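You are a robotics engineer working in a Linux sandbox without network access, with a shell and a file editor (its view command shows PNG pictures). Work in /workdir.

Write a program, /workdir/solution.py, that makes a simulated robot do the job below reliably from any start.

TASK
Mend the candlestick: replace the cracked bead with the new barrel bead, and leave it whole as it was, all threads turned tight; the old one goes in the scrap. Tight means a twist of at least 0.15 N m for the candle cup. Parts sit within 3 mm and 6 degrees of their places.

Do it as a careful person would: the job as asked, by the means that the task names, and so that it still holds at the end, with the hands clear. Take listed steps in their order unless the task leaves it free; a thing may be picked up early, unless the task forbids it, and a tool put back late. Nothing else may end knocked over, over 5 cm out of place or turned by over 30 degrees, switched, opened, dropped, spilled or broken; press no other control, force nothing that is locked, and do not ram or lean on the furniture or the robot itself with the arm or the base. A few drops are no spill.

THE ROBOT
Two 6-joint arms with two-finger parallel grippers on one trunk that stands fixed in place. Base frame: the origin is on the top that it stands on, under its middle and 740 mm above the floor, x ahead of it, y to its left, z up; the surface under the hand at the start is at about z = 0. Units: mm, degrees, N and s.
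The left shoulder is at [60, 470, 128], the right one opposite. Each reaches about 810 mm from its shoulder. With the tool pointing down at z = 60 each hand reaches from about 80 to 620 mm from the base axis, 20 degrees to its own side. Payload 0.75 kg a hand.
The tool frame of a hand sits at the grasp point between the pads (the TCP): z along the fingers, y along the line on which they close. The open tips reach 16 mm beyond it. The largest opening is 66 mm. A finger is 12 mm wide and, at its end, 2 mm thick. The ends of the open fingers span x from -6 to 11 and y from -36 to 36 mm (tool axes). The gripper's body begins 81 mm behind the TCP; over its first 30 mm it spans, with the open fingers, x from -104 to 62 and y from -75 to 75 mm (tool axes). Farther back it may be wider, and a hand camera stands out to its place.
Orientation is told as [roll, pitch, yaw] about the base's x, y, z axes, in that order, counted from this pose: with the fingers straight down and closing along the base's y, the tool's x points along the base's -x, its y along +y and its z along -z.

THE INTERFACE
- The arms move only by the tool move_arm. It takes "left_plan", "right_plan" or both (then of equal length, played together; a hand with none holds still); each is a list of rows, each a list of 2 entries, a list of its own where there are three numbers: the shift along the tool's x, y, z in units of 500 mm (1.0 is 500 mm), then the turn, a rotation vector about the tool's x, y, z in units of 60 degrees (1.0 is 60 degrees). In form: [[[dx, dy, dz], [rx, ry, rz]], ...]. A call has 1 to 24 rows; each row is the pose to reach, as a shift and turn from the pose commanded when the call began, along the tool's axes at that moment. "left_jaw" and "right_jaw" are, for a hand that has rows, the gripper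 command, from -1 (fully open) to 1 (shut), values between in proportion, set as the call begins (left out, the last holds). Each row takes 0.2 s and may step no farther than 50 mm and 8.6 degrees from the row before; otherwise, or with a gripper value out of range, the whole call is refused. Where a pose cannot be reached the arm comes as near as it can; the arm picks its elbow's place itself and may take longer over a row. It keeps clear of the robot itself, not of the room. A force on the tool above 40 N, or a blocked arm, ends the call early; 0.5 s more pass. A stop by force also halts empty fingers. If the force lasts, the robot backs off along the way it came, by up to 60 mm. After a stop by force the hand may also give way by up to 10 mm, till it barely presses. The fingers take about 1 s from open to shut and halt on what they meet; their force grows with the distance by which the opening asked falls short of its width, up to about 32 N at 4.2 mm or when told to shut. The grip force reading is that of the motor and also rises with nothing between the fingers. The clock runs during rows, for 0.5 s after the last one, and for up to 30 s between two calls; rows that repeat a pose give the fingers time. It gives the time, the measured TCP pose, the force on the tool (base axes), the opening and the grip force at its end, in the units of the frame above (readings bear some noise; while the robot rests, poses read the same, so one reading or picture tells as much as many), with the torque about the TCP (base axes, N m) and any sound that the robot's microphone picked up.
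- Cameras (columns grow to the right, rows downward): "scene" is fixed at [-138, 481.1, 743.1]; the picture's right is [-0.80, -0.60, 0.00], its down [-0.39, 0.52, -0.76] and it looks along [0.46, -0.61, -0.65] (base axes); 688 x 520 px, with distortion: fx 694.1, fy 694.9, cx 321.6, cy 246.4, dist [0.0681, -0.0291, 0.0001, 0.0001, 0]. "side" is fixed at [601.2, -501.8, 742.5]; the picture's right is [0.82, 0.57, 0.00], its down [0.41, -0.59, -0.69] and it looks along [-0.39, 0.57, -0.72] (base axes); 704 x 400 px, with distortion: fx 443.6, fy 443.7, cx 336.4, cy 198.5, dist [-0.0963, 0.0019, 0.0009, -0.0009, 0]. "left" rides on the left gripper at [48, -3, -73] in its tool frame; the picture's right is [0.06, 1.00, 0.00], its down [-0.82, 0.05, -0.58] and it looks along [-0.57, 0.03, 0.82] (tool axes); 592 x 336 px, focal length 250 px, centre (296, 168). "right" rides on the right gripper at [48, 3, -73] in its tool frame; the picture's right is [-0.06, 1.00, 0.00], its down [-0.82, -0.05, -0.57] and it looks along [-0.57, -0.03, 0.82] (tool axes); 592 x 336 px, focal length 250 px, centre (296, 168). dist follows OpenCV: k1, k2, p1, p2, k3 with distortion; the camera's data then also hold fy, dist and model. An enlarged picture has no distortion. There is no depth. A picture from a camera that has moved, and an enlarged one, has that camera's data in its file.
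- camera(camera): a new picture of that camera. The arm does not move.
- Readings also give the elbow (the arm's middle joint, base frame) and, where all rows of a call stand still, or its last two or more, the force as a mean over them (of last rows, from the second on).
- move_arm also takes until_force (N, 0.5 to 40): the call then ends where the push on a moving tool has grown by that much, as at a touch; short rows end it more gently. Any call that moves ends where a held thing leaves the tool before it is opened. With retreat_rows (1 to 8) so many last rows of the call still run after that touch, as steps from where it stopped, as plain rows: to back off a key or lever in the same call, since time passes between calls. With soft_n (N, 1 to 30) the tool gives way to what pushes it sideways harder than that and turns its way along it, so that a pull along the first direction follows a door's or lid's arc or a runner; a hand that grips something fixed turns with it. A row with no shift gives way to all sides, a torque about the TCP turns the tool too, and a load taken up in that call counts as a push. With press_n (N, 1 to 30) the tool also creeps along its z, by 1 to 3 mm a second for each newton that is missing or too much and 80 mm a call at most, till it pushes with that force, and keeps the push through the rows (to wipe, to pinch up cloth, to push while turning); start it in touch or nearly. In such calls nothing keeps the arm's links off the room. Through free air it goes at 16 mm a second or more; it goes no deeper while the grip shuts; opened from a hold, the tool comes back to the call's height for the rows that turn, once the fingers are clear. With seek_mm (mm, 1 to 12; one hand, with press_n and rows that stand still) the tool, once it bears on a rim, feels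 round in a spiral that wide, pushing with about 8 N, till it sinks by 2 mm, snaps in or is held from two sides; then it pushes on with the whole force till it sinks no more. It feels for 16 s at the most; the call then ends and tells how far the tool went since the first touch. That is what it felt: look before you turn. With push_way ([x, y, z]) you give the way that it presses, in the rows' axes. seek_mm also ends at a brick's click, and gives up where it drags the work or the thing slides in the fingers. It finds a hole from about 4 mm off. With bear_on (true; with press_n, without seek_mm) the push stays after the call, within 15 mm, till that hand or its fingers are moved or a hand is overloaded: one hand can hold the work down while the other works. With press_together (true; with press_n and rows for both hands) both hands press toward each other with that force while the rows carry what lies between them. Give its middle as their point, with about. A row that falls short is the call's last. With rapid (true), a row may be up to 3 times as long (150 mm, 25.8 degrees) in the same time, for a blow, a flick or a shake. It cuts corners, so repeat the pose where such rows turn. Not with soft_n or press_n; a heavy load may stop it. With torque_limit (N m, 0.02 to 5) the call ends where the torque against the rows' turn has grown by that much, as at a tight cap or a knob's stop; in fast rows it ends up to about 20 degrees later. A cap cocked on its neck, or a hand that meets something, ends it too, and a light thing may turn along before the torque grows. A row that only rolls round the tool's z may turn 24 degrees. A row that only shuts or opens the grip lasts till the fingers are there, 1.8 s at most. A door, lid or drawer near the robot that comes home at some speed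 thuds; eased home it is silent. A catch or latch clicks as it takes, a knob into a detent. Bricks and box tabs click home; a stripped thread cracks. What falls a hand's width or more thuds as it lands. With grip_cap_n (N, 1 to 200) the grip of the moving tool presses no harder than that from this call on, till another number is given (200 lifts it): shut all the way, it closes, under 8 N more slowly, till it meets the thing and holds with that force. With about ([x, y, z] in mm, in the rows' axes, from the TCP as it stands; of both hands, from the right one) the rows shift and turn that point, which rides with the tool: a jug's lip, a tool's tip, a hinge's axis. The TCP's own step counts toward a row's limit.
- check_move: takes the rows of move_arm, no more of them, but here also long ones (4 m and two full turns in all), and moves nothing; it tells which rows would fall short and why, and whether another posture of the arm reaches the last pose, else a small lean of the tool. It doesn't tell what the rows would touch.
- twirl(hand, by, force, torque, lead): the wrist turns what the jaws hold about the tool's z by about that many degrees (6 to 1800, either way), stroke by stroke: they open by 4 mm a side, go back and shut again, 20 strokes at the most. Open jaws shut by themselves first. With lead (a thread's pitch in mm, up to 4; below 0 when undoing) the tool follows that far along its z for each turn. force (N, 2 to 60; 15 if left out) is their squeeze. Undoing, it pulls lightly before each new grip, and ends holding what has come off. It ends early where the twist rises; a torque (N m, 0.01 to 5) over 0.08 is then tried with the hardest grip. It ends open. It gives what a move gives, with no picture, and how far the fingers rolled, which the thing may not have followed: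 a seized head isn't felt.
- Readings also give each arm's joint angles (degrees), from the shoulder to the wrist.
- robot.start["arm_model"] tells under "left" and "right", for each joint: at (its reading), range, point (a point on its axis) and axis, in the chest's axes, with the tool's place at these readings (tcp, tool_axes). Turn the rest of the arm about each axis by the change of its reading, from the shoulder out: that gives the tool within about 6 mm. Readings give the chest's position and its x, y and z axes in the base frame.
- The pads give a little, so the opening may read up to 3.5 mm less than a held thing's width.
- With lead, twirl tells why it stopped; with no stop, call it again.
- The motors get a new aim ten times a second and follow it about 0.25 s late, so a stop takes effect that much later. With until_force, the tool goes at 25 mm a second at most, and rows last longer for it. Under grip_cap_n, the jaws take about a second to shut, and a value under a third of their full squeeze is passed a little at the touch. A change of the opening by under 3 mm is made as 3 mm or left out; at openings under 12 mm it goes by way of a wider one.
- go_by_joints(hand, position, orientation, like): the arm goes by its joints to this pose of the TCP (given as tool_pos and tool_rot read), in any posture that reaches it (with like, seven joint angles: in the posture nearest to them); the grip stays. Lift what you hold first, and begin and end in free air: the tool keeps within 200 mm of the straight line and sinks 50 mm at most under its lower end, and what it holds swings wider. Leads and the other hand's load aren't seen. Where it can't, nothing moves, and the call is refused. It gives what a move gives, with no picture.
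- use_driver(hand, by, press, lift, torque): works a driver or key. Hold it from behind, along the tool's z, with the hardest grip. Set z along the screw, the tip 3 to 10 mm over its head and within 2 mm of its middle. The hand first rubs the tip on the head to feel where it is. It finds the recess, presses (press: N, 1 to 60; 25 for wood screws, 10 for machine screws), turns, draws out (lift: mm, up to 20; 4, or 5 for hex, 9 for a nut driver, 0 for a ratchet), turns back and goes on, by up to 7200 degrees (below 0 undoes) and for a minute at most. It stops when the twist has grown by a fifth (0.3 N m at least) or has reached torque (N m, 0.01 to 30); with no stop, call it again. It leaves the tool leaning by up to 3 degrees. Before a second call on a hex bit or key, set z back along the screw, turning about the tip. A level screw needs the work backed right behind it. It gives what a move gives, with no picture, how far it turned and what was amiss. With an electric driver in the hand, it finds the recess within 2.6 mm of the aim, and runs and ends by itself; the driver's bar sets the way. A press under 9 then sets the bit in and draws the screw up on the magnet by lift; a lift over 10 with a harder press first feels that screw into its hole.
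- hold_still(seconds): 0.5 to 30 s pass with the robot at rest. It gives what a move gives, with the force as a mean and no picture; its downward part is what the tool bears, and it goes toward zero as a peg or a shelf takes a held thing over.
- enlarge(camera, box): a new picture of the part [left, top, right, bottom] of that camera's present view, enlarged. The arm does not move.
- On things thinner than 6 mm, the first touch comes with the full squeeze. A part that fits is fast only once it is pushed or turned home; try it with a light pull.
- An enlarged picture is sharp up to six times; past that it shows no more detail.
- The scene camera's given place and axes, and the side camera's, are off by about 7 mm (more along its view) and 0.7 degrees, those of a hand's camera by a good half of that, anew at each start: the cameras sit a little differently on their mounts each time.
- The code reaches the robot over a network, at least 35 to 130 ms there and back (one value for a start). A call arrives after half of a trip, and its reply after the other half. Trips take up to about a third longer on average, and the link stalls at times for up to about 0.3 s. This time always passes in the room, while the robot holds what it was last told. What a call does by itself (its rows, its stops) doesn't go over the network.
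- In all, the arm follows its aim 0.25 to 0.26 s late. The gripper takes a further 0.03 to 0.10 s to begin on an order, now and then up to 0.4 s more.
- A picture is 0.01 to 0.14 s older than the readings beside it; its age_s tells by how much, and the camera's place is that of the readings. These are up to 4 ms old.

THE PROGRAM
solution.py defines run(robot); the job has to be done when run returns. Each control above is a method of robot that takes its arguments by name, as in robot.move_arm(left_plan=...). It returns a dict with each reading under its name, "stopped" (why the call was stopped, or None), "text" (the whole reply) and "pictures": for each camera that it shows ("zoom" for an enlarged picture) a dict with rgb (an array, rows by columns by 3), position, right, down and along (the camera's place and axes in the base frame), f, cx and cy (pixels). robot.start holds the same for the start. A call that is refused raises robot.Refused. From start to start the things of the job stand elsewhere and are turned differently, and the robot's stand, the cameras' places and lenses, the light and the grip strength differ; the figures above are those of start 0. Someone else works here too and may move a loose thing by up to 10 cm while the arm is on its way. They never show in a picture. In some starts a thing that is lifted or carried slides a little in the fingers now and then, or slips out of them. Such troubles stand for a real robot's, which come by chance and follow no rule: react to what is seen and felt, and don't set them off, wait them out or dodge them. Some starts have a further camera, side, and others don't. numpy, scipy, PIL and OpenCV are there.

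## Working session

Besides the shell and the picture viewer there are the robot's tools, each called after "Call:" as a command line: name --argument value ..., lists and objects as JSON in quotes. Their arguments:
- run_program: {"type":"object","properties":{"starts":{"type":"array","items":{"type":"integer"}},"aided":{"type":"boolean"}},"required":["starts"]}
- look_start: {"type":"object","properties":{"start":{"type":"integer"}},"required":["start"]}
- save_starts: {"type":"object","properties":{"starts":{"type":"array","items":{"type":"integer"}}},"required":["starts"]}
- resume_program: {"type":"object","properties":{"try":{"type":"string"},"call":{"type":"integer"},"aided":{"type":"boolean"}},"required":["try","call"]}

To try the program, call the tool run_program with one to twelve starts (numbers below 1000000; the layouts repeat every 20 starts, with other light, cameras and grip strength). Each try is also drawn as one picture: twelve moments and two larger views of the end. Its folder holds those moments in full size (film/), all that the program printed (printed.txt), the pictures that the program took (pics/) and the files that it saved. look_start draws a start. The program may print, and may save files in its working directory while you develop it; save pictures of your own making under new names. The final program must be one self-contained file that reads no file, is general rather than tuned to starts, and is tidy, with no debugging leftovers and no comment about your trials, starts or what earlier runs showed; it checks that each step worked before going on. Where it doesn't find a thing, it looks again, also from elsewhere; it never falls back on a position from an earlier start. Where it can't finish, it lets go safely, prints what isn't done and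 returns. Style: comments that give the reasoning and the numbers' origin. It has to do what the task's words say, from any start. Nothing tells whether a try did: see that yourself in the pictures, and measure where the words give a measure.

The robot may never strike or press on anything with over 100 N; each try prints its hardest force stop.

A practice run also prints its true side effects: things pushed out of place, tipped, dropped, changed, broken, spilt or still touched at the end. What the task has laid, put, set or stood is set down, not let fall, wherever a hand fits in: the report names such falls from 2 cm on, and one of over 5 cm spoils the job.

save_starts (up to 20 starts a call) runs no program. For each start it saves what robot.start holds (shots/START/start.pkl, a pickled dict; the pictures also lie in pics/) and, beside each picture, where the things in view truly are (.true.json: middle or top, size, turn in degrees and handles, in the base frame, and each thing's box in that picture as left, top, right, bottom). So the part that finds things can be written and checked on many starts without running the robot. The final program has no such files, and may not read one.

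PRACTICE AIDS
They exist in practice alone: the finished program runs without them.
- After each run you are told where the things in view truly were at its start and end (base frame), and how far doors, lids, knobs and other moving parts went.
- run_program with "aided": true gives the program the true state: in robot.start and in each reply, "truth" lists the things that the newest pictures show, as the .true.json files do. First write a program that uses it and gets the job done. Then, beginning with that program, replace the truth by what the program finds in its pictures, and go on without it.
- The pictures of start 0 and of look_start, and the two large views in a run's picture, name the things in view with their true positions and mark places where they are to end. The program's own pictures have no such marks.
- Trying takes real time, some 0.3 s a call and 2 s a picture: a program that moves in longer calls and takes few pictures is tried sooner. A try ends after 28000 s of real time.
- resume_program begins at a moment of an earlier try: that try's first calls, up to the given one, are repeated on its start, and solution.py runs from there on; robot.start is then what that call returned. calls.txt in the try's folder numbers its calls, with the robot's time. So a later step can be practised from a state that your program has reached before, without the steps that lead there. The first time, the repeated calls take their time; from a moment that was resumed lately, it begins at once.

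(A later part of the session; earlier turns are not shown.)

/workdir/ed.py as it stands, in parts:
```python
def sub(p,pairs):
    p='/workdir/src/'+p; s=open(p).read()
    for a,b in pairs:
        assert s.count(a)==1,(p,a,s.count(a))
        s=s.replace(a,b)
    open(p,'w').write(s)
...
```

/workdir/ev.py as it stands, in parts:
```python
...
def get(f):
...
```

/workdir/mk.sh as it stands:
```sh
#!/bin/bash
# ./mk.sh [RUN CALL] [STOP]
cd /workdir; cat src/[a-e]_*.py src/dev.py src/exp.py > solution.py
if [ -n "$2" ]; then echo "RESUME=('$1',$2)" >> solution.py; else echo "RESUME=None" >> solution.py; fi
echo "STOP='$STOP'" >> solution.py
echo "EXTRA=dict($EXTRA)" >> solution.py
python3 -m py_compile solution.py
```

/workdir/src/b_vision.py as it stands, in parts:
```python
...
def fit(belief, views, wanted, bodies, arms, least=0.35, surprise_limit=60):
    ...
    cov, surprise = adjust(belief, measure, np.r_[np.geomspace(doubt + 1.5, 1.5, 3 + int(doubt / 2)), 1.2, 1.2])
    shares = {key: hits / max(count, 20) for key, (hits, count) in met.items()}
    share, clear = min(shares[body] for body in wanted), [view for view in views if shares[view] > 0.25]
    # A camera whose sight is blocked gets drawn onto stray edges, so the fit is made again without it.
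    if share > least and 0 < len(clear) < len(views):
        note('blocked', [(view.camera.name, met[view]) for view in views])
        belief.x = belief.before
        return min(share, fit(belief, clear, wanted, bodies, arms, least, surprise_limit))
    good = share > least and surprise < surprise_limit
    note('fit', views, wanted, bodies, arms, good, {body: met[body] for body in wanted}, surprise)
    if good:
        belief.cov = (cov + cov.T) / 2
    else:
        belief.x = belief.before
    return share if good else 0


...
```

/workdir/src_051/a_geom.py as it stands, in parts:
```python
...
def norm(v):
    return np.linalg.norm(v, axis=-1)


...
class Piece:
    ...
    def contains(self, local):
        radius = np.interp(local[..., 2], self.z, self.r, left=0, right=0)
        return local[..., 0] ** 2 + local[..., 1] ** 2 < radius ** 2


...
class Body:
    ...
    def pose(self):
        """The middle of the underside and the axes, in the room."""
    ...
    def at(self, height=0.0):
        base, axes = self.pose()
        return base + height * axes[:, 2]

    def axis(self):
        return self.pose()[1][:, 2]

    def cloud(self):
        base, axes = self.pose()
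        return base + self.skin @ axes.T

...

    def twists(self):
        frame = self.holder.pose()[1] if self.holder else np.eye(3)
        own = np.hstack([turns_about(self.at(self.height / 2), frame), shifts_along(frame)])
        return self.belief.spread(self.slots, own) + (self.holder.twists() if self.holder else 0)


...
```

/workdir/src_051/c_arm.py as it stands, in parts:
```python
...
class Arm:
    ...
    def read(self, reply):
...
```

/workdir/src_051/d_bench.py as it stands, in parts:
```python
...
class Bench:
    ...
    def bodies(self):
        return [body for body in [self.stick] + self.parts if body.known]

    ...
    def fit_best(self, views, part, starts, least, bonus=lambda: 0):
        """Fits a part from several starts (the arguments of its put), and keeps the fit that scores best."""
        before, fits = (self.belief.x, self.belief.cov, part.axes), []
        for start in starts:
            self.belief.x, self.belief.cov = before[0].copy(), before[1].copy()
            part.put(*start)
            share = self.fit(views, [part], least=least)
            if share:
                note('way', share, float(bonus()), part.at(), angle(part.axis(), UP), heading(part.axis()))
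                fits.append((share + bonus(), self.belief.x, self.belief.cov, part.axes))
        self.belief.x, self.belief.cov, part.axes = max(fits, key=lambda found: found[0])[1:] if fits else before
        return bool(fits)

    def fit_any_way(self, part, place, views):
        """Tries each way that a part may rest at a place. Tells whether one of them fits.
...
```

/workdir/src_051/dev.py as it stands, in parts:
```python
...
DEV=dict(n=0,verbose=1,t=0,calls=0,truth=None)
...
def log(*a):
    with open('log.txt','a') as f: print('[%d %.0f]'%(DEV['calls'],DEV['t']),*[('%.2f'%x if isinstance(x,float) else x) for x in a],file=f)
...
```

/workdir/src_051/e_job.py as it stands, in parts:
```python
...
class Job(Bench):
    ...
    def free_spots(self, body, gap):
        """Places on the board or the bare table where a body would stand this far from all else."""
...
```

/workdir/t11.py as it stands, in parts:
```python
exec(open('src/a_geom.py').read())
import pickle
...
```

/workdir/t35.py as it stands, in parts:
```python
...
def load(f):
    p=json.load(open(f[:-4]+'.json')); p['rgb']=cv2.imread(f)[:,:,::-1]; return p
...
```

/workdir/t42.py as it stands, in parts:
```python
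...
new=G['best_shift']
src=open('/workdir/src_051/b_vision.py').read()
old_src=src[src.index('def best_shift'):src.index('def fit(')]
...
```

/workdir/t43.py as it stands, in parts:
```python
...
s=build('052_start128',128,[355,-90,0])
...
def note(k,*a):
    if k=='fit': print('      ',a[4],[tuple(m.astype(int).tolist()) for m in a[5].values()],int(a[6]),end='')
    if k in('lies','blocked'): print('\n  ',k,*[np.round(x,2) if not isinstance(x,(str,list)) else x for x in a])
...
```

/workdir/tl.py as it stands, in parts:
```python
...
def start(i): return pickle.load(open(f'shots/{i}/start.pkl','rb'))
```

```bash
cd /workdir && python3 - <<'E'
from ed import *
sub('a_geom.py',[('''    def twists(self):
        frame = self.holder.pose()[1] if self.holder else np.eye(3)
''','''    def overlaps(self, other):
        """Whether it reaches into another body by more than a fit may err, which is some 2 to 4 mm."""
        base, axes = other.pose()
        core = 0.7 * self.cloud() + 0.3 * self.at(self.height / 2)
        return any(piece.contains((core - base) @ axes).any() for piece in other.pieces)

    def twists(self):
        frame = self.holder.pose()[1] if self.holder else np.eye(3)
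''')])
sub('d_bench.py',[('''        """Fits a part from several starts (the arguments of its put), and keeps the fit that scores best."""
''','''        """Fits a part from several starts (the arguments of its put), and keeps the fit that scores best.

        One that lies inside another body is no fit: the little of its outline that sticks out is easily met.
        """
'''),
('''            if share:
                note('way',''','''            if share and not any(part.overlaps(other) for other in self.bodies() if other is not part):
                note('way',''')])
sub('b_vision.py',[('''    good = share > least and surprise < surprise_limit
''','''    # An outline that is met all round in three pictures is right, however much the belief has to give for it.
    good = share > least and (surprise < surprise_limit or (share > 0.93 and len(views) > 2))
''')])
open('src/exp.py','a').write('''
def shove(job):
    """A stand-in for a moved part: the belief goes to a free place some way off."""
    if job.stick.at()[1]>-15 or abs(job.robot.start['right_tool_pos'][0]-DEV['keep'])<.05: return
    part=next(p for p in [job.new_bead]+job.upper_parts[::-1]+[job.cup] if p.holder is not job.stick)
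    rng=np.random.default_rng(int(abs(job.robot.start['right_tool_pos'][0])*10+abs(job.robot.start['left_tool_pos'][1])*1000)+int(part.seat))
    if rng.random()>.4 or part.holder is not None or DEV.get('shoved',0)>1: return
    spots=job.free_spots(part,25); d=norm((spots-part.at())[:,:2]); spots=spots[(d>45)&(d<100)]
    if len(spots):
        DEV['shoved']=DEV.get('shoved',0)+1
        to=spots[rng.integers(len(spots))]; log('INJECT shove',part.name,part.at(),to); job.belief.x[part.slots[3:]]+=to-part.at()
''')
E
OFFLINE=1 python3 t43.py | tail -8; python3 t41.py runs/051_start122/fits/099.pkl | tail -2
cat > t45.py <<'E'
# every search fit that was accepted in a logged run must still be accepted at the same place
import ev,sys,glob,re,numpy as np
G=ev.G
jobs=[]
for f in sorted(glob.glob('runs/051*/log.txt')):
    L=open(f).read().split('\n')
    for i,l in enumerate(L):
        if '] lies ' in l:
            c=l.split()[0]; first=next(x for x in L if x.startswith(c+' ') and '  fit [' in x and 'stick' not in x)
            n=int(re.search(r'fit \[(\d+)',first)[1]); jobs.append((f[:-7]+'fits/%03d.pkl'%n,l))
def one(j):
    try: s,views,w,o=ev.get(j[0])
    except Exception as e: return j[0]+' '+repr(e)[:40]
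    part=w[0]; G['note']=lambda *a:None
    r=s.fit_any_way(part,part.at(part.height/2),views)
    return '%s %s | %s %s %.0f'%(j[0][9:],j[1].split('lies')[1],r,part.at(part.height/2),G['angle'](part.axis(),G['UP']))
from multiprocessing import Pool
print(len(jobs))
for r in Pool(2).imap(one,jobs): print(r,flush=True)
E
time timeout 520 python3 t45.py
```

```text
right [-0.0 -1.0]
left [ 0.1 -0.8]
['scene', 'right', 'left']
[ 338.0 -293.2   12.0]
       True [(256, 298)] 11orange 0.8590604026845637 [ 335.0 -309.7    6.0]
[np.True_, np.True_, np.True_]
       False [(48, 74)] 25       True [(56, 70)] 14       True [(75, 82)] 11       False [(52, 120)] 13       False [(47, 74)] 21       True [(51, 52)] 18       True [(86, 87)] 6       True [(83, 87)] 13       False [(59, 91)] 14       True [(87, 103)] 11       True [(72, 90)] 9       True [(91, 107)] 13       True [(75, 95)] 10       True [(67, 82)] 13       True [(62, 82)] 16       True [(58, 80)] 18       True [(63, 78)] 5       True [(60, 77)] 35       True [(85, 86)] 14
-> False
   lies candle cup [ 377.5 -290.4   21.1] 89.3666473371228 178.62307725877406
  -> True
54
start105/fits/056.pkl  spacer [211.8 -85.7   6.0] 0.00 0.00 | True [211.7 -85.7   6.0] 0
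start105/fits/166.pkl  drip pan [ 423.1 -312.4   13.0] 0.00 0.00 | True [ 422.7 -312.5   13.0] 0
start105/fits/199.pkl  orange bead [ 339.6 -311.0   23.9] 2.66 38.94 | True [ 339.6 -311.0   23.9] 3
start105/fits/241.pkl  candle cup [ 393.5 -249.0   22.1] 90.18 -177.88 | True [ 393.5 -249.1   22.2] 89
start105/fits/253.pkl  purple bead [ 316.5 -237.0   16.0] 0.00 0.00 | True [ 316.6 -236.9   16.0] 0
start106/fits/063.pkl  drip pan [ 425.2 -313.7   13.0] 0.00 0.00 | True [ 425.2 -313.6   13.0] 0
start106/fits/087.pkl  orange bead [ 343.2 -311.0   19.5] 0.00 0.00 | True [ 343.2 -311.0   19.5] 0
start106/fits/171.pkl  candle cup [ 398.1 -241.2   21.2] 89.60 174.53 | True [ 398.2 -241.2   21.2] 90
start106/fits/187.pkl  purple bead [ 317.9 -239.0   16.0] 0.00 0.00 | True [ 318.0 -238.9   16.0] 0
start106/fits/224.pkl  drip pan [ 427.3 -312.1   13.0] 0.00 0.00 | True [ 427.3 -312.1   13.0] 0
start106/fits/248.pkl  candle cup [ 390.0 -245.2   21.2] 89.79 -143.58 | True [ 390.0 -245.1   21.2] 90
start106/fits/274.pkl  spacer [238.2 -93.0   6.0] 0.00 0.00 | True [238.2 -93.0   6.0] 0
start106/fits/345.pkl  candle cup [ 394.7 -241.4   26.0] 0.00 0.00 | True [ 394.6 -241.4   26.0] 0
start107/fits/064.pkl  drip pan [ 422.4 -369.7   13.0] 0.00 0.00 | True [ 422.5 -369.7   13.0] 0
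start107/fits/097.pkl  orange bead [ 342.6 -353.5   25.3] 75.29 152.17 | True [ 342.6 -353.6   25.3] 73
start107/fits/160.pkl  purple bead [ 338.5 -285.5   16.0] 0.00 0.00 | True [ 338.4 -285.6   16.0] 0
start107/fits/225.pkl  drip pan [ 422.0 -370.4   13.0] 0.00 0.00 | True [ 421.9 -370.4   13.0] 0
start107/fits/252.pkl  orange bead [ 345.5 -349.7   23.0] 71.56 139.98 | True [ 345.5 -349.7   23.0] 72
start107/fits/336.pkl  purple bead [ 338.9 -285.8   16.0] 0.00 0.00 | True [ 338.9 -285.8   16.0] 0
start108/fits/069.pkl  new bead [406.2  24.8  15.0] 0.00 0.00 | True [406.2  24.8  15.0] 0
start108/fits/161.pkl  spacer [204.3 -94.3   6.0] 0.00 0.00 | True [204.3 -94.3   6.0] 0
start109/fits/063.pkl  orange bead [ 231.3 -235.6   19.5] 0.00 0.00 | True [ 231.5 -235.5   19.5] 0
start109/fits/139.pkl  candle cup [ 375.9 -236.1   26.0] 0.00 0.00 | True [ 375.9 -236.1   26.0] 0
start109/fits/148.pkl  purple bead [ 302.7 -233.3   21.5] 89.10 74.99 | True [ 302.7 -233.3   21.4] 89
start109/fits/201.pkl  orange bead [ 231.5 -235.1   19.5] 0.00 0.00 | True [ 231.4 -235.1   19.5] 0
start109/fits/285.pkl  candle cup [ 376.3 -235.7   26.0] 0.00 0.00 | True [ 376.3 -235.7   26.0] 0
start109/fits/288.pkl  purple bead [ 306.6 -234.7   21.0] 89.25 -175.78 | True [ 306.6 -234.8   21.1] 89
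start117/fits/118.pkl  orange bead [ 345.5 -363.1   19.5] 0.00 0.00 | True [ 345.5 -363.3   19.5] 0
start118/fits/138.pkl  candle cup [ 383.9 -239.7   26.0] 0.00 0.00 | True [ 383.9 -239.8   26.0] 0
start119/fits/067.pkl  drip pan [ 374.4 -262.3   13.0] 0.00 0.00 | True [ 374.4 -262.3   13.0] 0
start119/fits/097.pkl  orange bead [ 295.6 -252.1   24.7] 74.02 -103.47 | True [ 295.6 -252.2   24.6] 74
start119/fits/160.pkl  candle cup [ 339.0 -187.7   26.0] 0.00 0.00 | True [ 340.9 -186.7   26.0] 0
start119/fits/164.pkl  purple bead [ 267.4 -186.6   16.0] 0.00 0.00 | True [ 267.4 -186.6   16.0] 0
start119/fits/208.pkl  spacer [ 329.8 -321.3   12.0] 0.00 0.00 | True [ 329.9 -321.4   12.0] 0
start119/fits/242.pkl  drip pan [ 375.7 -260.6   13.0] 0.00 0.00 | True [ 375.7 -260.6   13.0] 0
start119/fits/269.pkl  orange bead [ 292.5 -250.7   24.4] 70.69 161.82 | True [ 292.5 -250.7   24.5] 71
start119/fits/332.pkl  candle cup [ 340.2 -186.7   26.0] 0.00 0.00 | True [ 340.2 -186.7   26.0] 0
start119/fits/340.pkl  purple bead [ 268.5 -185.6   16.0] 0.00 0.00 | True [ 268.5 -185.6   16.0] 0
start119/fits/384.pkl  spacer [ 330.9 -320.2   12.0] 0.00 0.00 | True [ 330.8 -320.4   12.0] 0
start120/fits/067.pkl  drip pan [ 374.3 -261.2   13.0] 0.00 0.00 | True [ 374.3 -261.2   13.0] 0
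start120/fits/095.pkl  orange bead [ 292.3 -259.9   19.5] 0.00 0.00 | True [ 292.4 -259.9   19.5] 0
start120/fits/179.pkl  candle cup [ 348.8 -192.7   21.1] 90.02 -176.28 | True [ 348.8 -192.7   21.1] 90
start120/fits/191.pkl  purple bead [ 267.1 -188.7   16.0] 0.00 0.00 | True [ 267.0 -188.7   16.0] 0
start120/fits/255.pkl  drip pan [ 375.1 -261.0   13.0] 0.00 0.00 | True [ 375.1 -261.0   13.0] 0
start120/fits/295.pkl  orange bead [ 293.3 -259.9   19.5] 0.00 0.00 | True [ 293.4 -259.8   19.5] 0
start120/fits/379.pkl  candle cup [ 328.5 -319.1   21.4] 90.28 -41.19 | True [ 328.5 -319.1   21.4] 91
start120/fits/453.pkl  candle cup [ 335.6 -189.4   26.0] 0.00 0.00 | True [ 335.6 -189.4   26.0] 0
start122/fits/063.pkl  drip pan [ 375.0 -370.7   13.0] 0.00 0.00 | True [ 375.0 -370.8   13.0] 0
start124/fits/064.pkl  drip pan [ 363.5 -372.6   13.0] 0.00 0.00 | True [ 363.5 -372.6   13.0] 0
real	8m40.011s
user	0m0.271s
sys	0m0.042s
```

```bash
cd /workdir && K=$(python3 -c "import pickle;print(pickle.load(open('shots/128/start.pkl','rb'))['right_tool_pos'][0])") && echo $K && EXTRA="keep=$K,show=['cup','foot'],at={'put on the '+n:['shove'] for n in ('new bead','spacer','orange bead','purple bead','drip pan','candle cup')}" ./mk.sh && tail -3 solution.py
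```

```text
308.1
RESUME=None
STOP=''
EXTRA=dict(keep=308.1,show=['cup','foot'],at={'put on the '+n:['shove'] for n in ('new bead','spacer','orange bead','purple bead','drip pan','candle cup')})
```

Call:
run_program --starts '[128,141,151,154,137,138,139,140,142,143,145,146]' --aided true

```text
start 128: the program ran to its end; ended at 625 s after 450 calls; force stops 0; side effects: none; picture: runs/054_start128/film.png
truly, at the start (base frame, mm): green ball bead middle [355.0, -90.0, 46.0], turned -90.0 degrees; brass spacer middle [355.0, -90.0, 68.0], turned -90.0 degrees; barrel bead middle [413.0, 24.0, 15.0], turned -178.0 degrees; brass spacer middle [355.0, -90.0, 110.0], turned -90.0 degrees; orange ball bead middle [355.0, -90.0, 129.0], turned -90.0 degrees; purple cone bead middle [355.0, -90.0, 153.0], turned -90.0 degrees; drip pan middle [355.0, -90.0, 170.0], turned -90.0 degrees; candle cup middle [355.0, -90.0, 188.0], turned -90.0 degrees; cracked bead middle [355.0, -90.0, 89.0], turned -90.0 degrees; scrap top [244.0, 80.0, 4.0], turned 93.0 degrees; scrap tray middle [244.0, 80.0, 11.0], turned 93.0 degrees; candlestick foot middle [355.0, -90.0, 88.0], turned -90.0 degrees; bead board middle [350.0, -305.0, 3.0], turned -90.0 degrees; leaflet middle [590.0, -26.0, 133.0], turned -88.0 degrees
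truly, at the end (base frame, mm): green ball bead middle [355.0, -91.0, 46.0], turned -91.0 degrees; brass spacer middle [355.0, -91.0, 68.0], turned -91.0 degrees; barrel bead middle [356.0, -90.0, 89.0], turned -141.0 degrees; brass spacer middle [356.0, -90.0, 110.0], turned -94.0 degrees; orange ball bead middle [356.0, -90.0, 129.0], turned -92.0 degrees; purple cone bead middle [356.0, -90.0, 153.0], turned -92.0 degrees; drip pan middle [356.0, -91.0, 170.0], turned -93.0 degrees; candle cup middle [355.0, -91.0, 188.0], turned -110.0 degrees; cracked bead middle [248.0, 80.0, 19.0], turned -131.0 degrees; scrap top [244.0, 80.0, 4.0], turned 93.0 degrees; oval stone middle [243.0, 452.0, 14.0], turned -112.0 degrees; bead board middle [348.0, -302.0, 3.0], turned -90.0 degrees; square stone middle [303.0, 452.0, 13.0], turned -101.0 degrees; square stone middle [243.0, 510.0, 13.0], turned -73.0 degrees; stone board middle [273.0, 510.0, 3.0], turned -90.0 degrees; round stone middle [303.0, 510.0, 14.0], turned -90.0 degrees
The candlestick is mended.
done 624.8 35

start 141: the program ran to its end; ended at 901 s after 569 calls; force stops 0; side effects: none; picture: runs/054_start141/film.png
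truly, at the start (base frame, mm): green ball bead middle [355.0, 10.0, 46.0], turned -90.0 degrees; brass spacer middle [355.0, 10.0, 68.0], turned -90.0 degrees; barrel bead middle [321.0, 133.0, 15.0], turned 75.0 degrees; brass spacer middle [355.0, 10.0, 110.0], turned -90.0 degrees; orange ball bead middle [355.0, 10.0, 129.0], turned -90.0 degrees; purple cone bead middle [355.0, 10.0, 153.0], turned -90.0 degrees; drip pan middle [355.0, 10.0, 170.0], turned -90.0 degrees; candle cup middle [355.0, 10.0, 188.0], turned -90.0 degrees; cracked bead middle [355.0, 10.0, 89.0], turned -90.0 degrees; scrap top [415.0, 210.0, 4.0], turned -90.0 degrees; candlestick foot middle [355.0, 10.0, 88.0], turned -90.0 degrees; scrap tray middle [415.0, 210.0, 11.0], turned -90.0 degrees; bead board middle [350.0, -205.0, 3.0], turned -90.0 degrees; leaflet middle [612.0, 22.0, 133.0], turned -90.0 degrees; square stone middle [303.0, 552.0, 13.0], turned -101.0 degrees; oval stone middle [243.0, 552.0, 14.0], turned -112.0 degrees
truly, at the end (base frame, mm): green ball bead middle [356.0, 11.0, 46.0], turned -90.0 degrees; brass spacer middle [356.0, 11.0, 68.0], turned -90.0 degrees; barrel bead middle [357.0, 11.0, 89.0], turned 87.0 degrees; brass spacer middle [356.0, 12.0, 110.0], turned -90.0 degrees; orange ball bead middle [357.0, 11.0, 129.0], turned -90.0 degrees; purple cone bead middle [356.0, 11.0, 153.0], turned -90.0 degrees; drip pan middle [356.0, 11.0, 170.0], turned -91.0 degrees; candle cup middle [356.0, 11.0, 188.0], turned 149.0 degrees; cracked bead middle [410.0, 206.0, 19.0], turned 3.0 degrees; scrap top [416.0, 205.0, 4.0], turned -90.0 degrees; bead board middle [350.0, -205.0, 3.0], turned -90.0 degrees; scrap tray middle [416.0, 205.0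, 11.0], turned -90.0 degrees; oval stone middle [243.0, 552.0, 14.0], turned -112.0 degrees; square stone middle [303.0, 552.0, 13.0], turned -101.0 degrees; square stone middle [243.0, 610.0, 13.0], turned -73.0 degrees; stone board middle [273.0, 610.0, 3.0], turned -90.0 degrees
The candlestick is mended.
done 901.3 54

start 151: the program ran to its end; ended at 938 s after 581 calls; force stops 0; side effects: none; picture: runs/054_start151/film.png
truly, at the start (base frame, mm): green ball bead middle [355.0, 10.0, 46.0], turned -90.0 degrees; brass spacer middle [355.0, 10.0, 68.0], turned -90.0 degrees; barrel bead middle [331.0, 137.0, 15.0], turned 151.0 degrees; brass spacer middle [355.0, 10.0, 110.0], turned -90.0 degrees; orange ball bead middle [355.0, 10.0, 129.0], turned -90.0 degrees; purple cone bead middle [355.0, 10.0, 153.0], turned -90.0 degrees; drip pan middle [355.0, 10.0, 170.0], turned -90.0 degrees; candle cup middle [355.0, 10.0, 188.0], turned -90.0 degrees; cracked bead middle [355.0, 10.0, 89.0], turned -90.0 degrees; scrap top [190.0, 149.0, 4.0], turned -78.0 degrees; candlestick foot middle [355.0, 10.0, 88.0], turned -90.0 degrees; scrap tray middle [190.0, 149.0, 11.0], turned -78.0 degrees; bead board middle [350.0, -205.0, 3.0], turned -90.0 degrees; leaflet middle [594.0, 31.0, 133.0], turned -93.0 degrees
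truly, at the end (base frame, mm): green ball bead middle [354.0, 14.0, 46.0], turned -93.0 degrees; brass spacer middle [354.0, 14.0, 68.0], turned -93.0 degrees; barrel bead middle [355.0, 15.0, 89.0], turned 159.0 degrees; brass spacer middle [354.0, 15.0, 110.0], turned -94.0 degrees; orange ball bead middle [355.0, 15.0, 129.0], turned -94.0 degrees; purple cone bead middle [354.0, 15.0, 153.0], turned -95.0 degrees; drip pan middle [354.0, 14.0, 170.0], turned -94.0 degrees; candle cup middle [354.0, 14.0, 188.0], turned 178.0 degrees; cracked bead middle [189.0, 148.0, 19.0], turned -129.0 degrees; scrap top [190.0, 149.0, 4.0], turned -78.0 degrees; scrap tray middle [190.0, 149.0, 11.0], turned -78.0 degrees; bead board middle [350.0, -204.0, 3.0], turned -90.0 degrees; oval stone middle [243.0, 552.0, 14.0], turned -112.0 degrees; square stone middle [303.0, 552.0, 13.0], turned -101.0 degrees; square stone middle [243.0, 610.0, 13.0], turned -73.0 degrees; stone board middle [273.0, 610.0, 3.0], turned -90.0 degrees
Setback in "put on the candle cup": the right arm was stopped: stopped in row 8 (right hand): the held thing left the tool; the commanded pose is now the measured one
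The candlestick is mended.
done 937.6 63

start 154: the program ran to its end; ended at 949 s after 591 calls; force stops 0; side effects: none; picture: runs/054_start154/film.png
truly, at the start (base frame, mm): green ball bead middle [355.0, 10.0, 46.0], turned -90.0 degrees; brass spacer middle [355.0, 10.0, 68.0], turned -90.0 degrees; barrel bead middle [221.0, 190.0, 15.0], turned 93.0 degrees; brass spacer middle [355.0, 10.0, 110.0], turned -90.0 degrees; orange ball bead middle [355.0, 10.0, 129.0], turned -90.0 degrees; purple cone bead middle [355.0, 10.0, 153.0], turned -90.0 degrees; drip pan middle [355.0, 10.0, 170.0], turned -90.0 degrees; candle cup middle [355.0, 10.0, 188.0], turned -90.0 degrees; cracked bead middle [355.0, 10.0, 89.0], turned -90.0 degrees; scrap top [386.0, 175.0, 4.0], turned 178.0 degrees; scrap tray middle [386.0, 175.0, 11.0], turned 178.0 degrees; candlestick foot middle [355.0, 10.0, 88.0], turned -90.0 degrees; bead board middle [350.0, -205.0, 3.0], turned -90.0 degrees; leaflet middle [592.0, 15.0, 133.0], turned -90.0 degrees
truly, at the end (base frame, mm): green ball bead middle [356.0, 11.0, 46.0], turned -90.0 degrees; brass spacer middle [356.0, 11.0, 68.0], turned -90.0 degrees; barrel bead middle [357.0, 12.0, 89.0], turned 73.0 degrees; brass spacer middle [357.0, 12.0, 110.0], turned -90.0 degrees; orange ball bead middle [357.0, 12.0, 129.0], turned -90.0 degrees; purple cone bead middle [357.0, 12.0, 153.0], turned -91.0 degrees; drip pan middle [357.0, 12.0, 170.0], turned -91.0 degrees; candle cup middle [356.0, 11.0, 188.0], turned 172.0 degrees; cracked bead middle [385.0, 175.0, 19.0], turned -84.0 degrees; scrap top [386.0, 176.0, 4.0], turned 178.0 degrees; bead board middle [350.0, -204.0, 3.0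], turned -90.0 degrees; scrap tray middle [386.0, 176.0, 11.0], turned 178.0 degrees; oval stone middle [243.0, 552.0, 14.0], turned -112.0 degrees; square stone middle [303.0, 552.0, 13.0], turned -101.0 degrees; square stone middle [243.0, 610.0, 13.0], turned -73.0 degrees; stone board middle [273.0, 610.0, 3.0], turned -90.0 degrees
The candlestick is mended.
done 948.9 57

start 137: the program ran to its end; ended at 715 s after 502 calls; force stops 0; side effects: none; picture: runs/054_start137/film.png
truly, at the start (base frame, mm): green ball bead middle [355.0, -140.0, 46.0], turned -90.0 degrees; brass spacer middle [355.0, -140.0, 68.0], turned -90.0 degrees; barrel bead middle [236.0, -115.0, 15.0], turned -19.0 degrees; brass spacer middle [355.0, -140.0, 110.0], turned -90.0 degrees; orange ball bead middle [355.0, -140.0, 129.0], turned -90.0 degrees; purple cone bead middle [355.0, -140.0, 153.0], turned -90.0 degrees; drip pan middle [355.0, -140.0, 170.0], turned -90.0 degrees; candle cup middle [355.0, -140.0, 188.0], turned -90.0 degrees; cracked bead middle [355.0, -140.0, 89.0], turned -90.0 degrees; scrap top [270.0, 26.0, 4.0], turned -89.0 degrees; bead board middle [350.0, -355.0, 3.0], turned -90.0 degrees; round stone middle [303.0, 460.0, 14.0], turned -90.0 degrees; square stone middle [243.0, 460.0, 13.0], turned -73.0 degrees; square stone middle [303.0, 402.0, 13.0], turned -101.0 degrees; stone board middle [273.0, 460.0, 3.0], turned -90.0 degrees; oval stone middle [243.0, 402.0, 14.0], turned -112.0 degrees
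truly, at the end (base frame, mm): green ball bead middle [357.0, -141.0, 46.0], turned -89.0 degrees; brass spacer middle [358.0, -140.0, 68.0], turned -89.0 degrees; barrel bead middle [358.0, -140.0, 89.0], turned -35.0 degrees; brass spacer middle [357.0, -140.0, 110.0], turned -160.0 degrees; orange ball bead middle [358.0, -140.0, 129.0], turned -89.0 degrees; purple cone bead middle [357.0, -140.0, 153.0], turned -90.0 degrees; drip pan middle [358.0, -140.0, 170.0], turned -90.0 degrees; candle cup middle [357.0, -141.0, 188.0], turned -82.0 degrees; cracked bead middle [271.0, 24.0, 19.0], turned -129.0 degrees; scrap top [270.0, 26.0, 4.0], turned -89.0 degrees; oval stone middle [243.0, 402.0, 14.0], turned -112.0 degrees; square stone middle [303.0, 402.0, 13.0], turned -101.0 degrees; square stone middle [243.0, 460.0, 13.0], turned -73.0 degrees; bead board middle [350.0, -355.0, 3.0], turned -90.0 degrees; stone board middle [273.0, 460.0, 3.0], turned -90.0 degrees; round stone middle [303.0, 460.0, 14.0], turned -90.0 degrees
Setback in "put on the spacer": the spacer is not where it was
Setback in "put on the purple bead": the purple bead is not where it was
The candlestick is mended.
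done 714.5 75

start 138: the program ran to its end; ended at 705 s after 477 calls; force stops 0; side effects: none; picture: runs/054_start138/film.png
truly, at the start (base frame, mm): green ball bead middle [355.0, -90.0, 46.0], turned -90.0 degrees; brass spacer middle [355.0, -90.0, 68.0], turned -90.0 degrees; barrel bead middle [276.0, -23.0, 15.0], turned -18.0 degrees; brass spacer middle [355.0, -90.0, 110.0], turned -90.0 degrees; orange ball bead middle [355.0, -90.0, 129.0], turned -90.0 degrees; drip pan middle [355.0, -90.0, 170.0], turned -90.0 degrees; candle cup middle [355.0, -90.0, 188.0], turned -90.0 degrees; cracked bead middle [355.0, -90.0, 89.0], turned -90.0 degrees; scrap top [386.0, 89.0, 4.0], turned -158.0 degrees; candlestick foot middle [355.0, -90.0, 88.0], turned -90.0 degrees; square stone middle [303.0, 452.0, 13.0], turned -101.0 degrees; round stone middle [303.0, 510.0, 14.0], turned -90.0 degrees; oval stone middle [243.0, 452.0, 14.0], turned -112.0 degrees; square stone middle [243.0, 510.0, 13.0], turned -73.0 degrees; bead board middle [350.0, -305.0, 3.0], turned -90.0 degrees; stone board middle [273.0, 510.0, 3.0], turned -90.0 degrees
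truly, at the end (base frame, mm): green ball bead middle [355.0, -90.0, 46.0], turned -90.0 degrees; brass spacer middle [355.0, -90.0, 68.0], turned -90.0 degrees; barrel bead middle [356.0, -90.0, 89.0], turned -10.0 degrees; brass spacer middle [356.0, -90.0, 110.0], turned -92.0 degrees; orange ball bead middle [354.0, -90.0, 129.0], turned -92.0 degrees; purple cone bead middle [356.0, -90.0, 153.0], turned -92.0 degrees; drip pan middle [355.0, -90.0, 170.0], turned -91.0 degrees; candle cup middle [355.0, -90.0, 188.0], turned -118.0 degrees; cracked bead middle [384.0, 84.0, 19.0], turned -53.0 degrees; scrap top [386.0, 89.0, 4.0], turned -158.0 degrees; oval stone middle [243.0, 452.0, 14.0], turned -112.0 degrees; bead board middle [350.0, -305.0, 3.0], turned -90.0 degrees; square stone middle [303.0, 452.0, 13.0], turned -101.0 degrees; stone board middle [273.0, 510.0, 3.0], turned -90.0 degrees; round stone middle [303.0, 510.0, 14.0], turned -90.0 degrees; candlestick foot middle [355.0, -90.0, 88.0], turned -90.0 degrees
Setback in "put on the drip pan": the drip pan is not where it was
Setback in "put on the candle cup": the candle cup is not where it was
The candlestick is mended.
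done 704.9 68

start 139: the program ran to its end; ended at 938 s after 602 calls; force stops 0; side effects: none; picture: runs/054_start139/film.png
truly, at the start (base frame, mm): green ball bead middle [305.0, -40.0, 46.0], turned -90.0 degrees; brass spacer middle [305.0, -40.0, 68.0], turned -90.0 degrees; barrel bead middle [287.0, 48.0, 15.0], turned -144.0 degrees; brass spacer middle [305.0, -40.0, 110.0], turned -90.0 degrees; orange ball bead middle [305.0, -40.0, 129.0], turned -90.0 degrees; purple cone bead middle [305.0, -40.0, 153.0], turned -90.0 degrees; drip pan middle [305.0, -40.0, 170.0], turned -90.0 degrees; candle cup middle [305.0, -40.0, 188.0], turned -90.0 degrees; cracked bead middle [305.0, -40.0, 89.0], turned -90.0 degrees; scrap top [240.0, 195.0, 4.0], turned -109.0 degrees; candlestick foot middle [305.0, -40.0, 88.0], turned -90.0 degrees; scrap tray middle [240.0, 195.0, 11.0], turned -109.0 degrees; bead board middle [300.0, -255.0, 3.0], turned -90.0 degrees; leaflet middle [554.0, -36.0, 133.0], turned -93.0 degrees
truly, at the end (base frame, mm): green ball bead middle [305.0, -41.0, 46.0], turned -91.0 degrees; brass spacer middle [305.0, -41.0, 68.0], turned -91.0 degrees; barrel bead middle [306.0, -40.0, 89.0], turned -68.0 degrees; brass spacer middle [305.0, -40.0, 110.0], turned -88.0 degrees; orange ball bead middle [305.0, -41.0, 129.0], turned -88.0 degrees; purple cone bead middle [306.0, -40.0, 153.0], turned -90.0 degrees; drip pan middle [306.0, -40.0, 170.0], turned -91.0 degrees; candle cup middle [305.0, -41.0, 188.0], turned -119.0 degrees; cracked bead middle [238.0, 198.0, 19.0], turned -11.0 degrees; scrap top [240.0, 195.0, 4.0], turned -109.0 degrees; scrap tray middle [240.0, 195.0, 11.0],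 turned -109.0 degrees; bead board middle [302.0, -256.0, 3.0], turned -90.0 degrees; oval stone middle [193.0, 502.0, 14.0], turned -112.0 degrees; square stone middle [253.0, 502.0, 13.0], turned -101.0 degrees; square stone middle [193.0, 560.0, 13.0], turned -73.0 degrees; stone board middle [223.0, 560.0, 3.0], turned -90.0 degrees
Setback in "put the cracked bead in the scrap": the cracked bead is not where it was
Setback in "put on the new bead": the right arm was stopped: stopped in row 7 (right hand): the held thing left the tool; the commanded pose is now the measured one
Setback in "put on the spacer": the spacer is not where it was
Setback in "put on the purple bead": the purple bead is not where it was
The candlestick is mended.
done 938.2 134

start 140: the program ran to its end; ended at 780 s after 521 calls; force stops 0; side effects: none; picture: runs/054_start140/film.png
truly, at the start (base frame, mm): green ball bead middle [305.0, -40.0, 46.0], turned -90.0 degrees; brass spacer middle [305.0, -40.0, 68.0], turned -90.0 degrees; barrel bead middle [264.0, 175.0, 15.0], turned -21.0 degrees; brass spacer middle [305.0, -40.0, 110.0], turned -90.0 degrees; orange ball bead middle [305.0, -40.0, 129.0], turned -90.0 degrees; purple cone bead middle [305.0, -40.0, 153.0], turned -90.0 degrees; drip pan middle [305.0, -40.0, 170.0], turned -90.0 degrees; candle cup middle [305.0, -40.0, 188.0], turned -90.0 degrees; cracked bead middle [305.0, -40.0, 89.0], turned -90.0 degrees; scrap top [365.0, 160.0, 4.0], turned -90.0 degrees; candlestick foot middle [305.0, -40.0, 88.0], turned -90.0 degrees; scrap tray middle [365.0, 160.0, 11.0], turned -90.0 degrees; bead board middle [300.0, -255.0, 3.0], turned -90.0 degrees; leaflet middle [547.0,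 -82.0, 133.0], turned -89.0 degrees
truly, at the end (base frame, mm): green ball bead middle [305.0, -40.0, 46.0], turned -90.0 degrees; brass spacer middle [305.0, -40.0, 68.0], turned -90.0 degrees; barrel bead middle [305.0, -40.0, 89.0], turned -34.0 degrees; brass spacer middle [306.0, -40.0, 110.0], turned -89.0 degrees; orange ball bead middle [305.0, -40.0, 129.0], turned -89.0 degrees; purple cone bead middle [306.0, -40.0, 153.0], turned -91.0 degrees; drip pan middle [305.0, -39.0, 170.0], turned -91.0 degrees; candle cup middle [305.0, -40.0, 188.0], turned -136.0 degrees; cracked bead middle [363.0, 163.0, 19.0], turned -3.0 degrees; scrap top [365.0, 160.0, 4.0], turned -90.0 degrees; bead board middle [300.0, -255.0, 3.0], turned -90.0 degrees; oval stone middle [193.0, 502.0, 14.0], turned -112.0 degrees; square stone middle [253.0, 502.0, 13.0], turned -101.0 degrees; scrap tray middle [365.0, 160.0, 11.0], turned -90.0 degrees; square stone middle [193.0, 560.0, 13.0], turned -73.0 degrees; stone board middle [223.0, 560.0, 3.0], turned -90.0 degrees
Setback in "put the cracked bead in the scrap": the left arm was stopped: stopped in row 8 (left hand): the held thing left the tool; the commanded pose is now the measured one
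Setback in "put on the drip pan": the drip pan is not where it was
Setback in "put on the candle cup": the candle cup is not where it was
The candlestick is mended.
done 780.2 69

start 142: the program ran to its end; ended at 753 s after 520 calls; force stops 0; side effects: none; picture: runs/054_start142/film.png
truly, at the start (base frame, mm): green ball bead middle [305.0, -140.0, 46.0], turned -90.0 degrees; brass spacer middle [305.0, -140.0, 68.0], turned -90.0 degrees; barrel bead middle [222.0, -124.0, 15.0], turned 13.0 degrees; brass spacer middle [305.0, -140.0, 110.0], turned -90.0 degrees; orange ball bead middle [305.0, -140.0, 129.0], turned -90.0 degrees; purple cone bead middle [305.0, -140.0, 153.0], turned -90.0 degrees; drip pan middle [305.0, -140.0, 170.0], turned -90.0 degrees; candle cup middle [305.0, -140.0, 188.0], turned -90.0 degrees; cracked bead middle [305.0, -140.0, 89.0], turned -90.0 degrees; scrap top [317.0, 56.0, 4.0], turned 71.0 degrees; bead board middle [300.0, -355.0, 3.0], turned -90.0 degrees; round stone middle [253.0, 460.0, 14.0], turned -90.0 degrees; square stone middle [253.0, 402.0, 13.0], turned -101.0 degrees; jewel box lid middle [375.0, 460.0, 23.0], turned -90.0 degrees; candlestick foot middle [305.0, -140.0, 88.0], turned -90.0 degrees; square stone middle [193.0, 460.0, 13.0], turned -73.0 degrees
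truly, at the end (base frame, mm): green ball bead middle [305.0, -140.0, 46.0], turned -90.0 degrees; brass spacer middle [305.0, -140.0, 68.0], turned -90.0 degrees; barrel bead middle [305.0, -139.0, 89.0], turned -13.0 degrees; brass spacer middle [306.0, -140.0, 110.0], turned -92.0 degrees; orange ball bead middle [306.0, -140.0, 129.0], turned -71.0 degrees; purple cone bead middle [306.0, -140.0, 153.0], turned -92.0 degrees; drip pan middle [306.0, -140.0, 170.0], turned -92.0 degrees; candle cup middle [305.0, -140.0, 188.0], turned -117.0 degrees; cracked bead middle [315.0, 50.0, 19.0], turned -150.0 degrees; scrap top [317.0, 56.0, 4.0], turned 71.0 degrees; oval stone middle [193.0, 402.0, 14.0], turned -112.0 degrees; square stone middle [253.0, 402.0, 13.0], turned -101.0 degrees; bead board middle [300.0, -355.0, 3.0], turned -90.0 degrees; square stone middle [193.0, 460.0, 13.0], turned -73.0 degrees; round stone middle [253.0, 460.0, 14.0], turned -90.0 degrees; stone board middle [223.0, 460.0, 3.0], turned -90.0 degrees
Setback in "put on the new bead": the new bead is not where it was
Setback in "put on the candle cup": the candle cup is not where it was
The candlestick is mended.
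done 753.1 73

start 143: the program ran to its end; ended at 662 s after 455 calls; force stops 0; side effects: none; picture: runs/054_start143/film.png
truly, at the start (base frame, mm): green ball bead middle [355.0, -90.0, 46.0], turned -90.0 degrees; brass spacer middle [355.0, -90.0, 68.0], turned -90.0 degrees; barrel bead middle [288.0, -3.0, 15.0], turned 89.0 degrees; brass spacer middle [355.0, -90.0, 110.0], turned -90.0 degrees; orange ball bead middle [355.0, -90.0, 129.0], turned -90.0 degrees; purple cone bead middle [355.0, -90.0, 153.0], turned -90.0 degrees; drip pan middle [355.0, -90.0, 170.0], turned -90.0 degrees; candle cup middle [355.0, -90.0, 188.0], turned -90.0 degrees; cracked bead middle [355.0, -90.0, 89.0], turned -90.0 degrees; scrap top [393.0, 49.0, 4.0], turned -90.0 degrees; candlestick foot middle [355.0, -90.0, 88.0], turned -90.0 degrees; scrap tray middle [393.0, 49.0, 11.0], turned -90.0 degrees; bead board middle [350.0, -305.0, 3.0], turned -90.0 degrees; leaflet middle [606.0, -60.0, 133.0], turned -88.0 degrees
truly, at the end (base frame, mm): green ball bead middle [356.0, -92.0, 46.0], turned -92.0 degrees; brass spacer middle [356.0, -92.0, 68.0], turned -92.0 degrees; barrel bead middle [357.0, -91.0, 89.0], turned 75.0 degrees; brass spacer middle [356.0, -91.0, 110.0], turned -94.0 degrees; orange ball bead middle [357.0, -91.0, 129.0], turned -93.0 degrees; purple cone bead middle [357.0, -91.0, 153.0], turned -94.0 degrees; drip pan middle [357.0, -91.0, 170.0], turned -95.0 degrees; candle cup middle [356.0, -92.0, 188.0], turned -133.0 degrees; cracked bead middle [394.0, 47.0, 19.0], turned -145.0 degrees; scrap top [393.0, 49.0, 4.0], turned -90.0 degrees; oval stone middle [243.0, 452.0, 14.0], turned -112.0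 degrees; bead board middle [350.0, -305.0, 3.0], turned -90.0 degrees; square stone middle [303.0, 452.0, 13.0], turned -101.0 degrees; square stone middle [243.0, 510.0, 13.0], turned -73.0 degrees; stone board middle [273.0, 510.0, 3.0], turned -90.0 degrees; round stone middle [303.0, 510.0, 14.0], turned -90.0 degrees
Setback in "put on the purple bead": the purple bead is not where it was
The candlestick is mended.
done 661.8 46

start 145: the program ran to its end; ended at 798 s after 535 calls; force stops 0; side effects: none; picture: runs/054_start145/film.png
truly, at the start (base frame, mm): green ball bead middle [355.0, -90.0, 46.0], turned -90.0 degrees; brass spacer middle [355.0, -90.0, 68.0], turned -90.0 degrees; barrel bead middle [278.0, 110.0, 15.0], turned -115.0 degrees; brass spacer middle [355.0, -90.0, 110.0], turned -90.0 degrees; orange ball bead middle [355.0, -90.0, 129.0], turned -90.0 degrees; purple cone bead middle [355.0, -90.0, 153.0], turned -90.0 degrees; drip pan middle [355.0, -90.0, 170.0], turned -90.0 degrees; candle cup middle [355.0, -90.0, 188.0], turned -90.0 degrees; cracked bead middle [355.0, -90.0, 89.0], turned -90.0 degrees; scrap top [415.0, 110.0, 4.0], turned -90.0 degrees; candlestick foot middle [355.0, -90.0, 88.0], turned -90.0 degrees; scrap tray middle [415.0, 110.0, 11.0], turned -90.0 degrees; bead board middle [350.0, -305.0, 3.0], turned -90.0 degrees; leaflet middle [601.0, -39.0, 133.0], turned -92.0 degrees
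truly, at the end (base frame, mm): green ball bead middle [355.0, -91.0, 46.0], turned -91.0 degrees; brass spacer middle [355.0, -91.0, 68.0], turned -91.0 degrees; barrel bead middle [356.0, -90.0, 89.0], turned -134.0 degrees; brass spacer middle [356.0, -90.0, 110.0], turned -92.0 degrees; orange ball bead middle [356.0, -90.0, 129.0], turned -93.0 degrees; purple cone bead middle [356.0, -91.0, 153.0], turned -93.0 degrees; drip pan middle [356.0, -91.0, 170.0], turned -94.0 degrees; candle cup middle [355.0, -91.0, 188.0], turned -162.0 degrees; cracked bead middle [420.0, 107.0, 19.0], turned 6.0 degrees; scrap top [415.0, 110.0, 4.0], turned -90.0 degrees; oval stone middle [243.0, 452.0, 14.0], turned -112.0 degrees; bead board middle [350.0, -305.0, 3.0], turned -90.0 degrees; square stone middle [303.0, 452.0, 13.0], turned -101.0 degrees; square stone middle [243.0, 510.0, 13.0], turned -73.0 degrees; stone board middle [273.0, 510.0, 3.0], turned -90.0 degrees; round stone middle [303.0, 510.0, 14.0], turned -90.0 degrees
Setback in "put the cracked bead in the scrap": the cracked bead is not where it was
Setback in "put on the new bead": the new bead is not where it was
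Setback in "put on the purple bead": the purple bead is not where it was
The candlestick is mended.
done 797.5 65

start 146: the program ran to its end; ended at 777 s after 511 calls; force stops 0; side effects: none; picture: runs/054_start146/film.png
truly, at the start (base frame, mm): green ball bead middle [355.0, -90.0, 46.0], turned -90.0 degrees; brass spacer middle [355.0, -90.0, 68.0], turned -90.0 degrees; barrel bead middle [446.0, -115.0, 15.0], turned -84.0 degrees; brass spacer middle [355.0, -90.0, 110.0], turned -90.0 degrees; orange ball bead middle [355.0, -90.0, 129.0], turned -90.0 degrees; purple cone bead middle [355.0, -90.0, 153.0], turned -90.0 degrees; drip pan middle [355.0, -90.0, 170.0], turned -90.0 degrees; candle cup middle [355.0, -90.0, 188.0], turned -90.0 degrees; cracked bead middle [355.0, -90.0, 89.0], turned -90.0 degrees; scrap top [325.0, 150.0, 4.0], turned 43.0 degrees; square stone middle [303.0, 452.0, 13.0], turned -101.0 degrees; round stone middle [303.0, 510.0, 14.0], turned -90.0 degrees; oval stone middle [243.0, 452.0, 14.0], turned -112.0 degrees; bead board middle [350.0, -305.0, 3.0], turned -90.0 degrees; square stone middle [243.0, 510.0, 13.0], turned -73.0 degrees; stone board middle [273.0, 510.0, 3.0], turned -90.0 degrees
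truly, at the end (base frame, mm): green ball bead middle [355.0, -90.0, 46.0], turned -90.0 degrees; brass spacer middle [355.0, -90.0, 68.0], turned -90.0 degrees; barrel bead middle [355.0, -90.0, 89.0], turned -95.0 degrees; brass spacer middle [356.0, -90.0, 110.0], turned -92.0 degrees; orange ball bead middle [356.0, -90.0, 129.0], turned -98.0 degrees; purple cone bead middle [355.0, -89.0, 153.0], turned -92.0 degrees; drip pan middle [356.0, -90.0, 170.0], turned -92.0 degrees; candle cup middle [355.0, -90.0, 188.0], turned -134.0 degrees; cracked bead middle [327.0, 148.0, 19.0], turned -106.0 degrees; scrap top [325.0, 150.0, 4.0], turned 43.0 degrees; oval stone middle [243.0, 452.0, 14.0], turned -112.0 degrees; bead board middle [350.0, -305.0, 3.0], turned -90.0 degrees; square stone middle [303.0, 452.0, 13.0], turned -101.0 degrees; scrap tray middle [325.0, 150.0, 11.0], turned 43.0 degrees; square stone middle [243.0, 510.0, 13.0], turned -73.0 degrees; stone board middle [273.0, 510.0, 3.0], turned -90.0 degrees
Setback in "put on the orange bead": the orange bead is not where it was
Setback in "put on the candle cup": the candle cup is not where it was
The candlestick is mended.
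done 777.2 94
```

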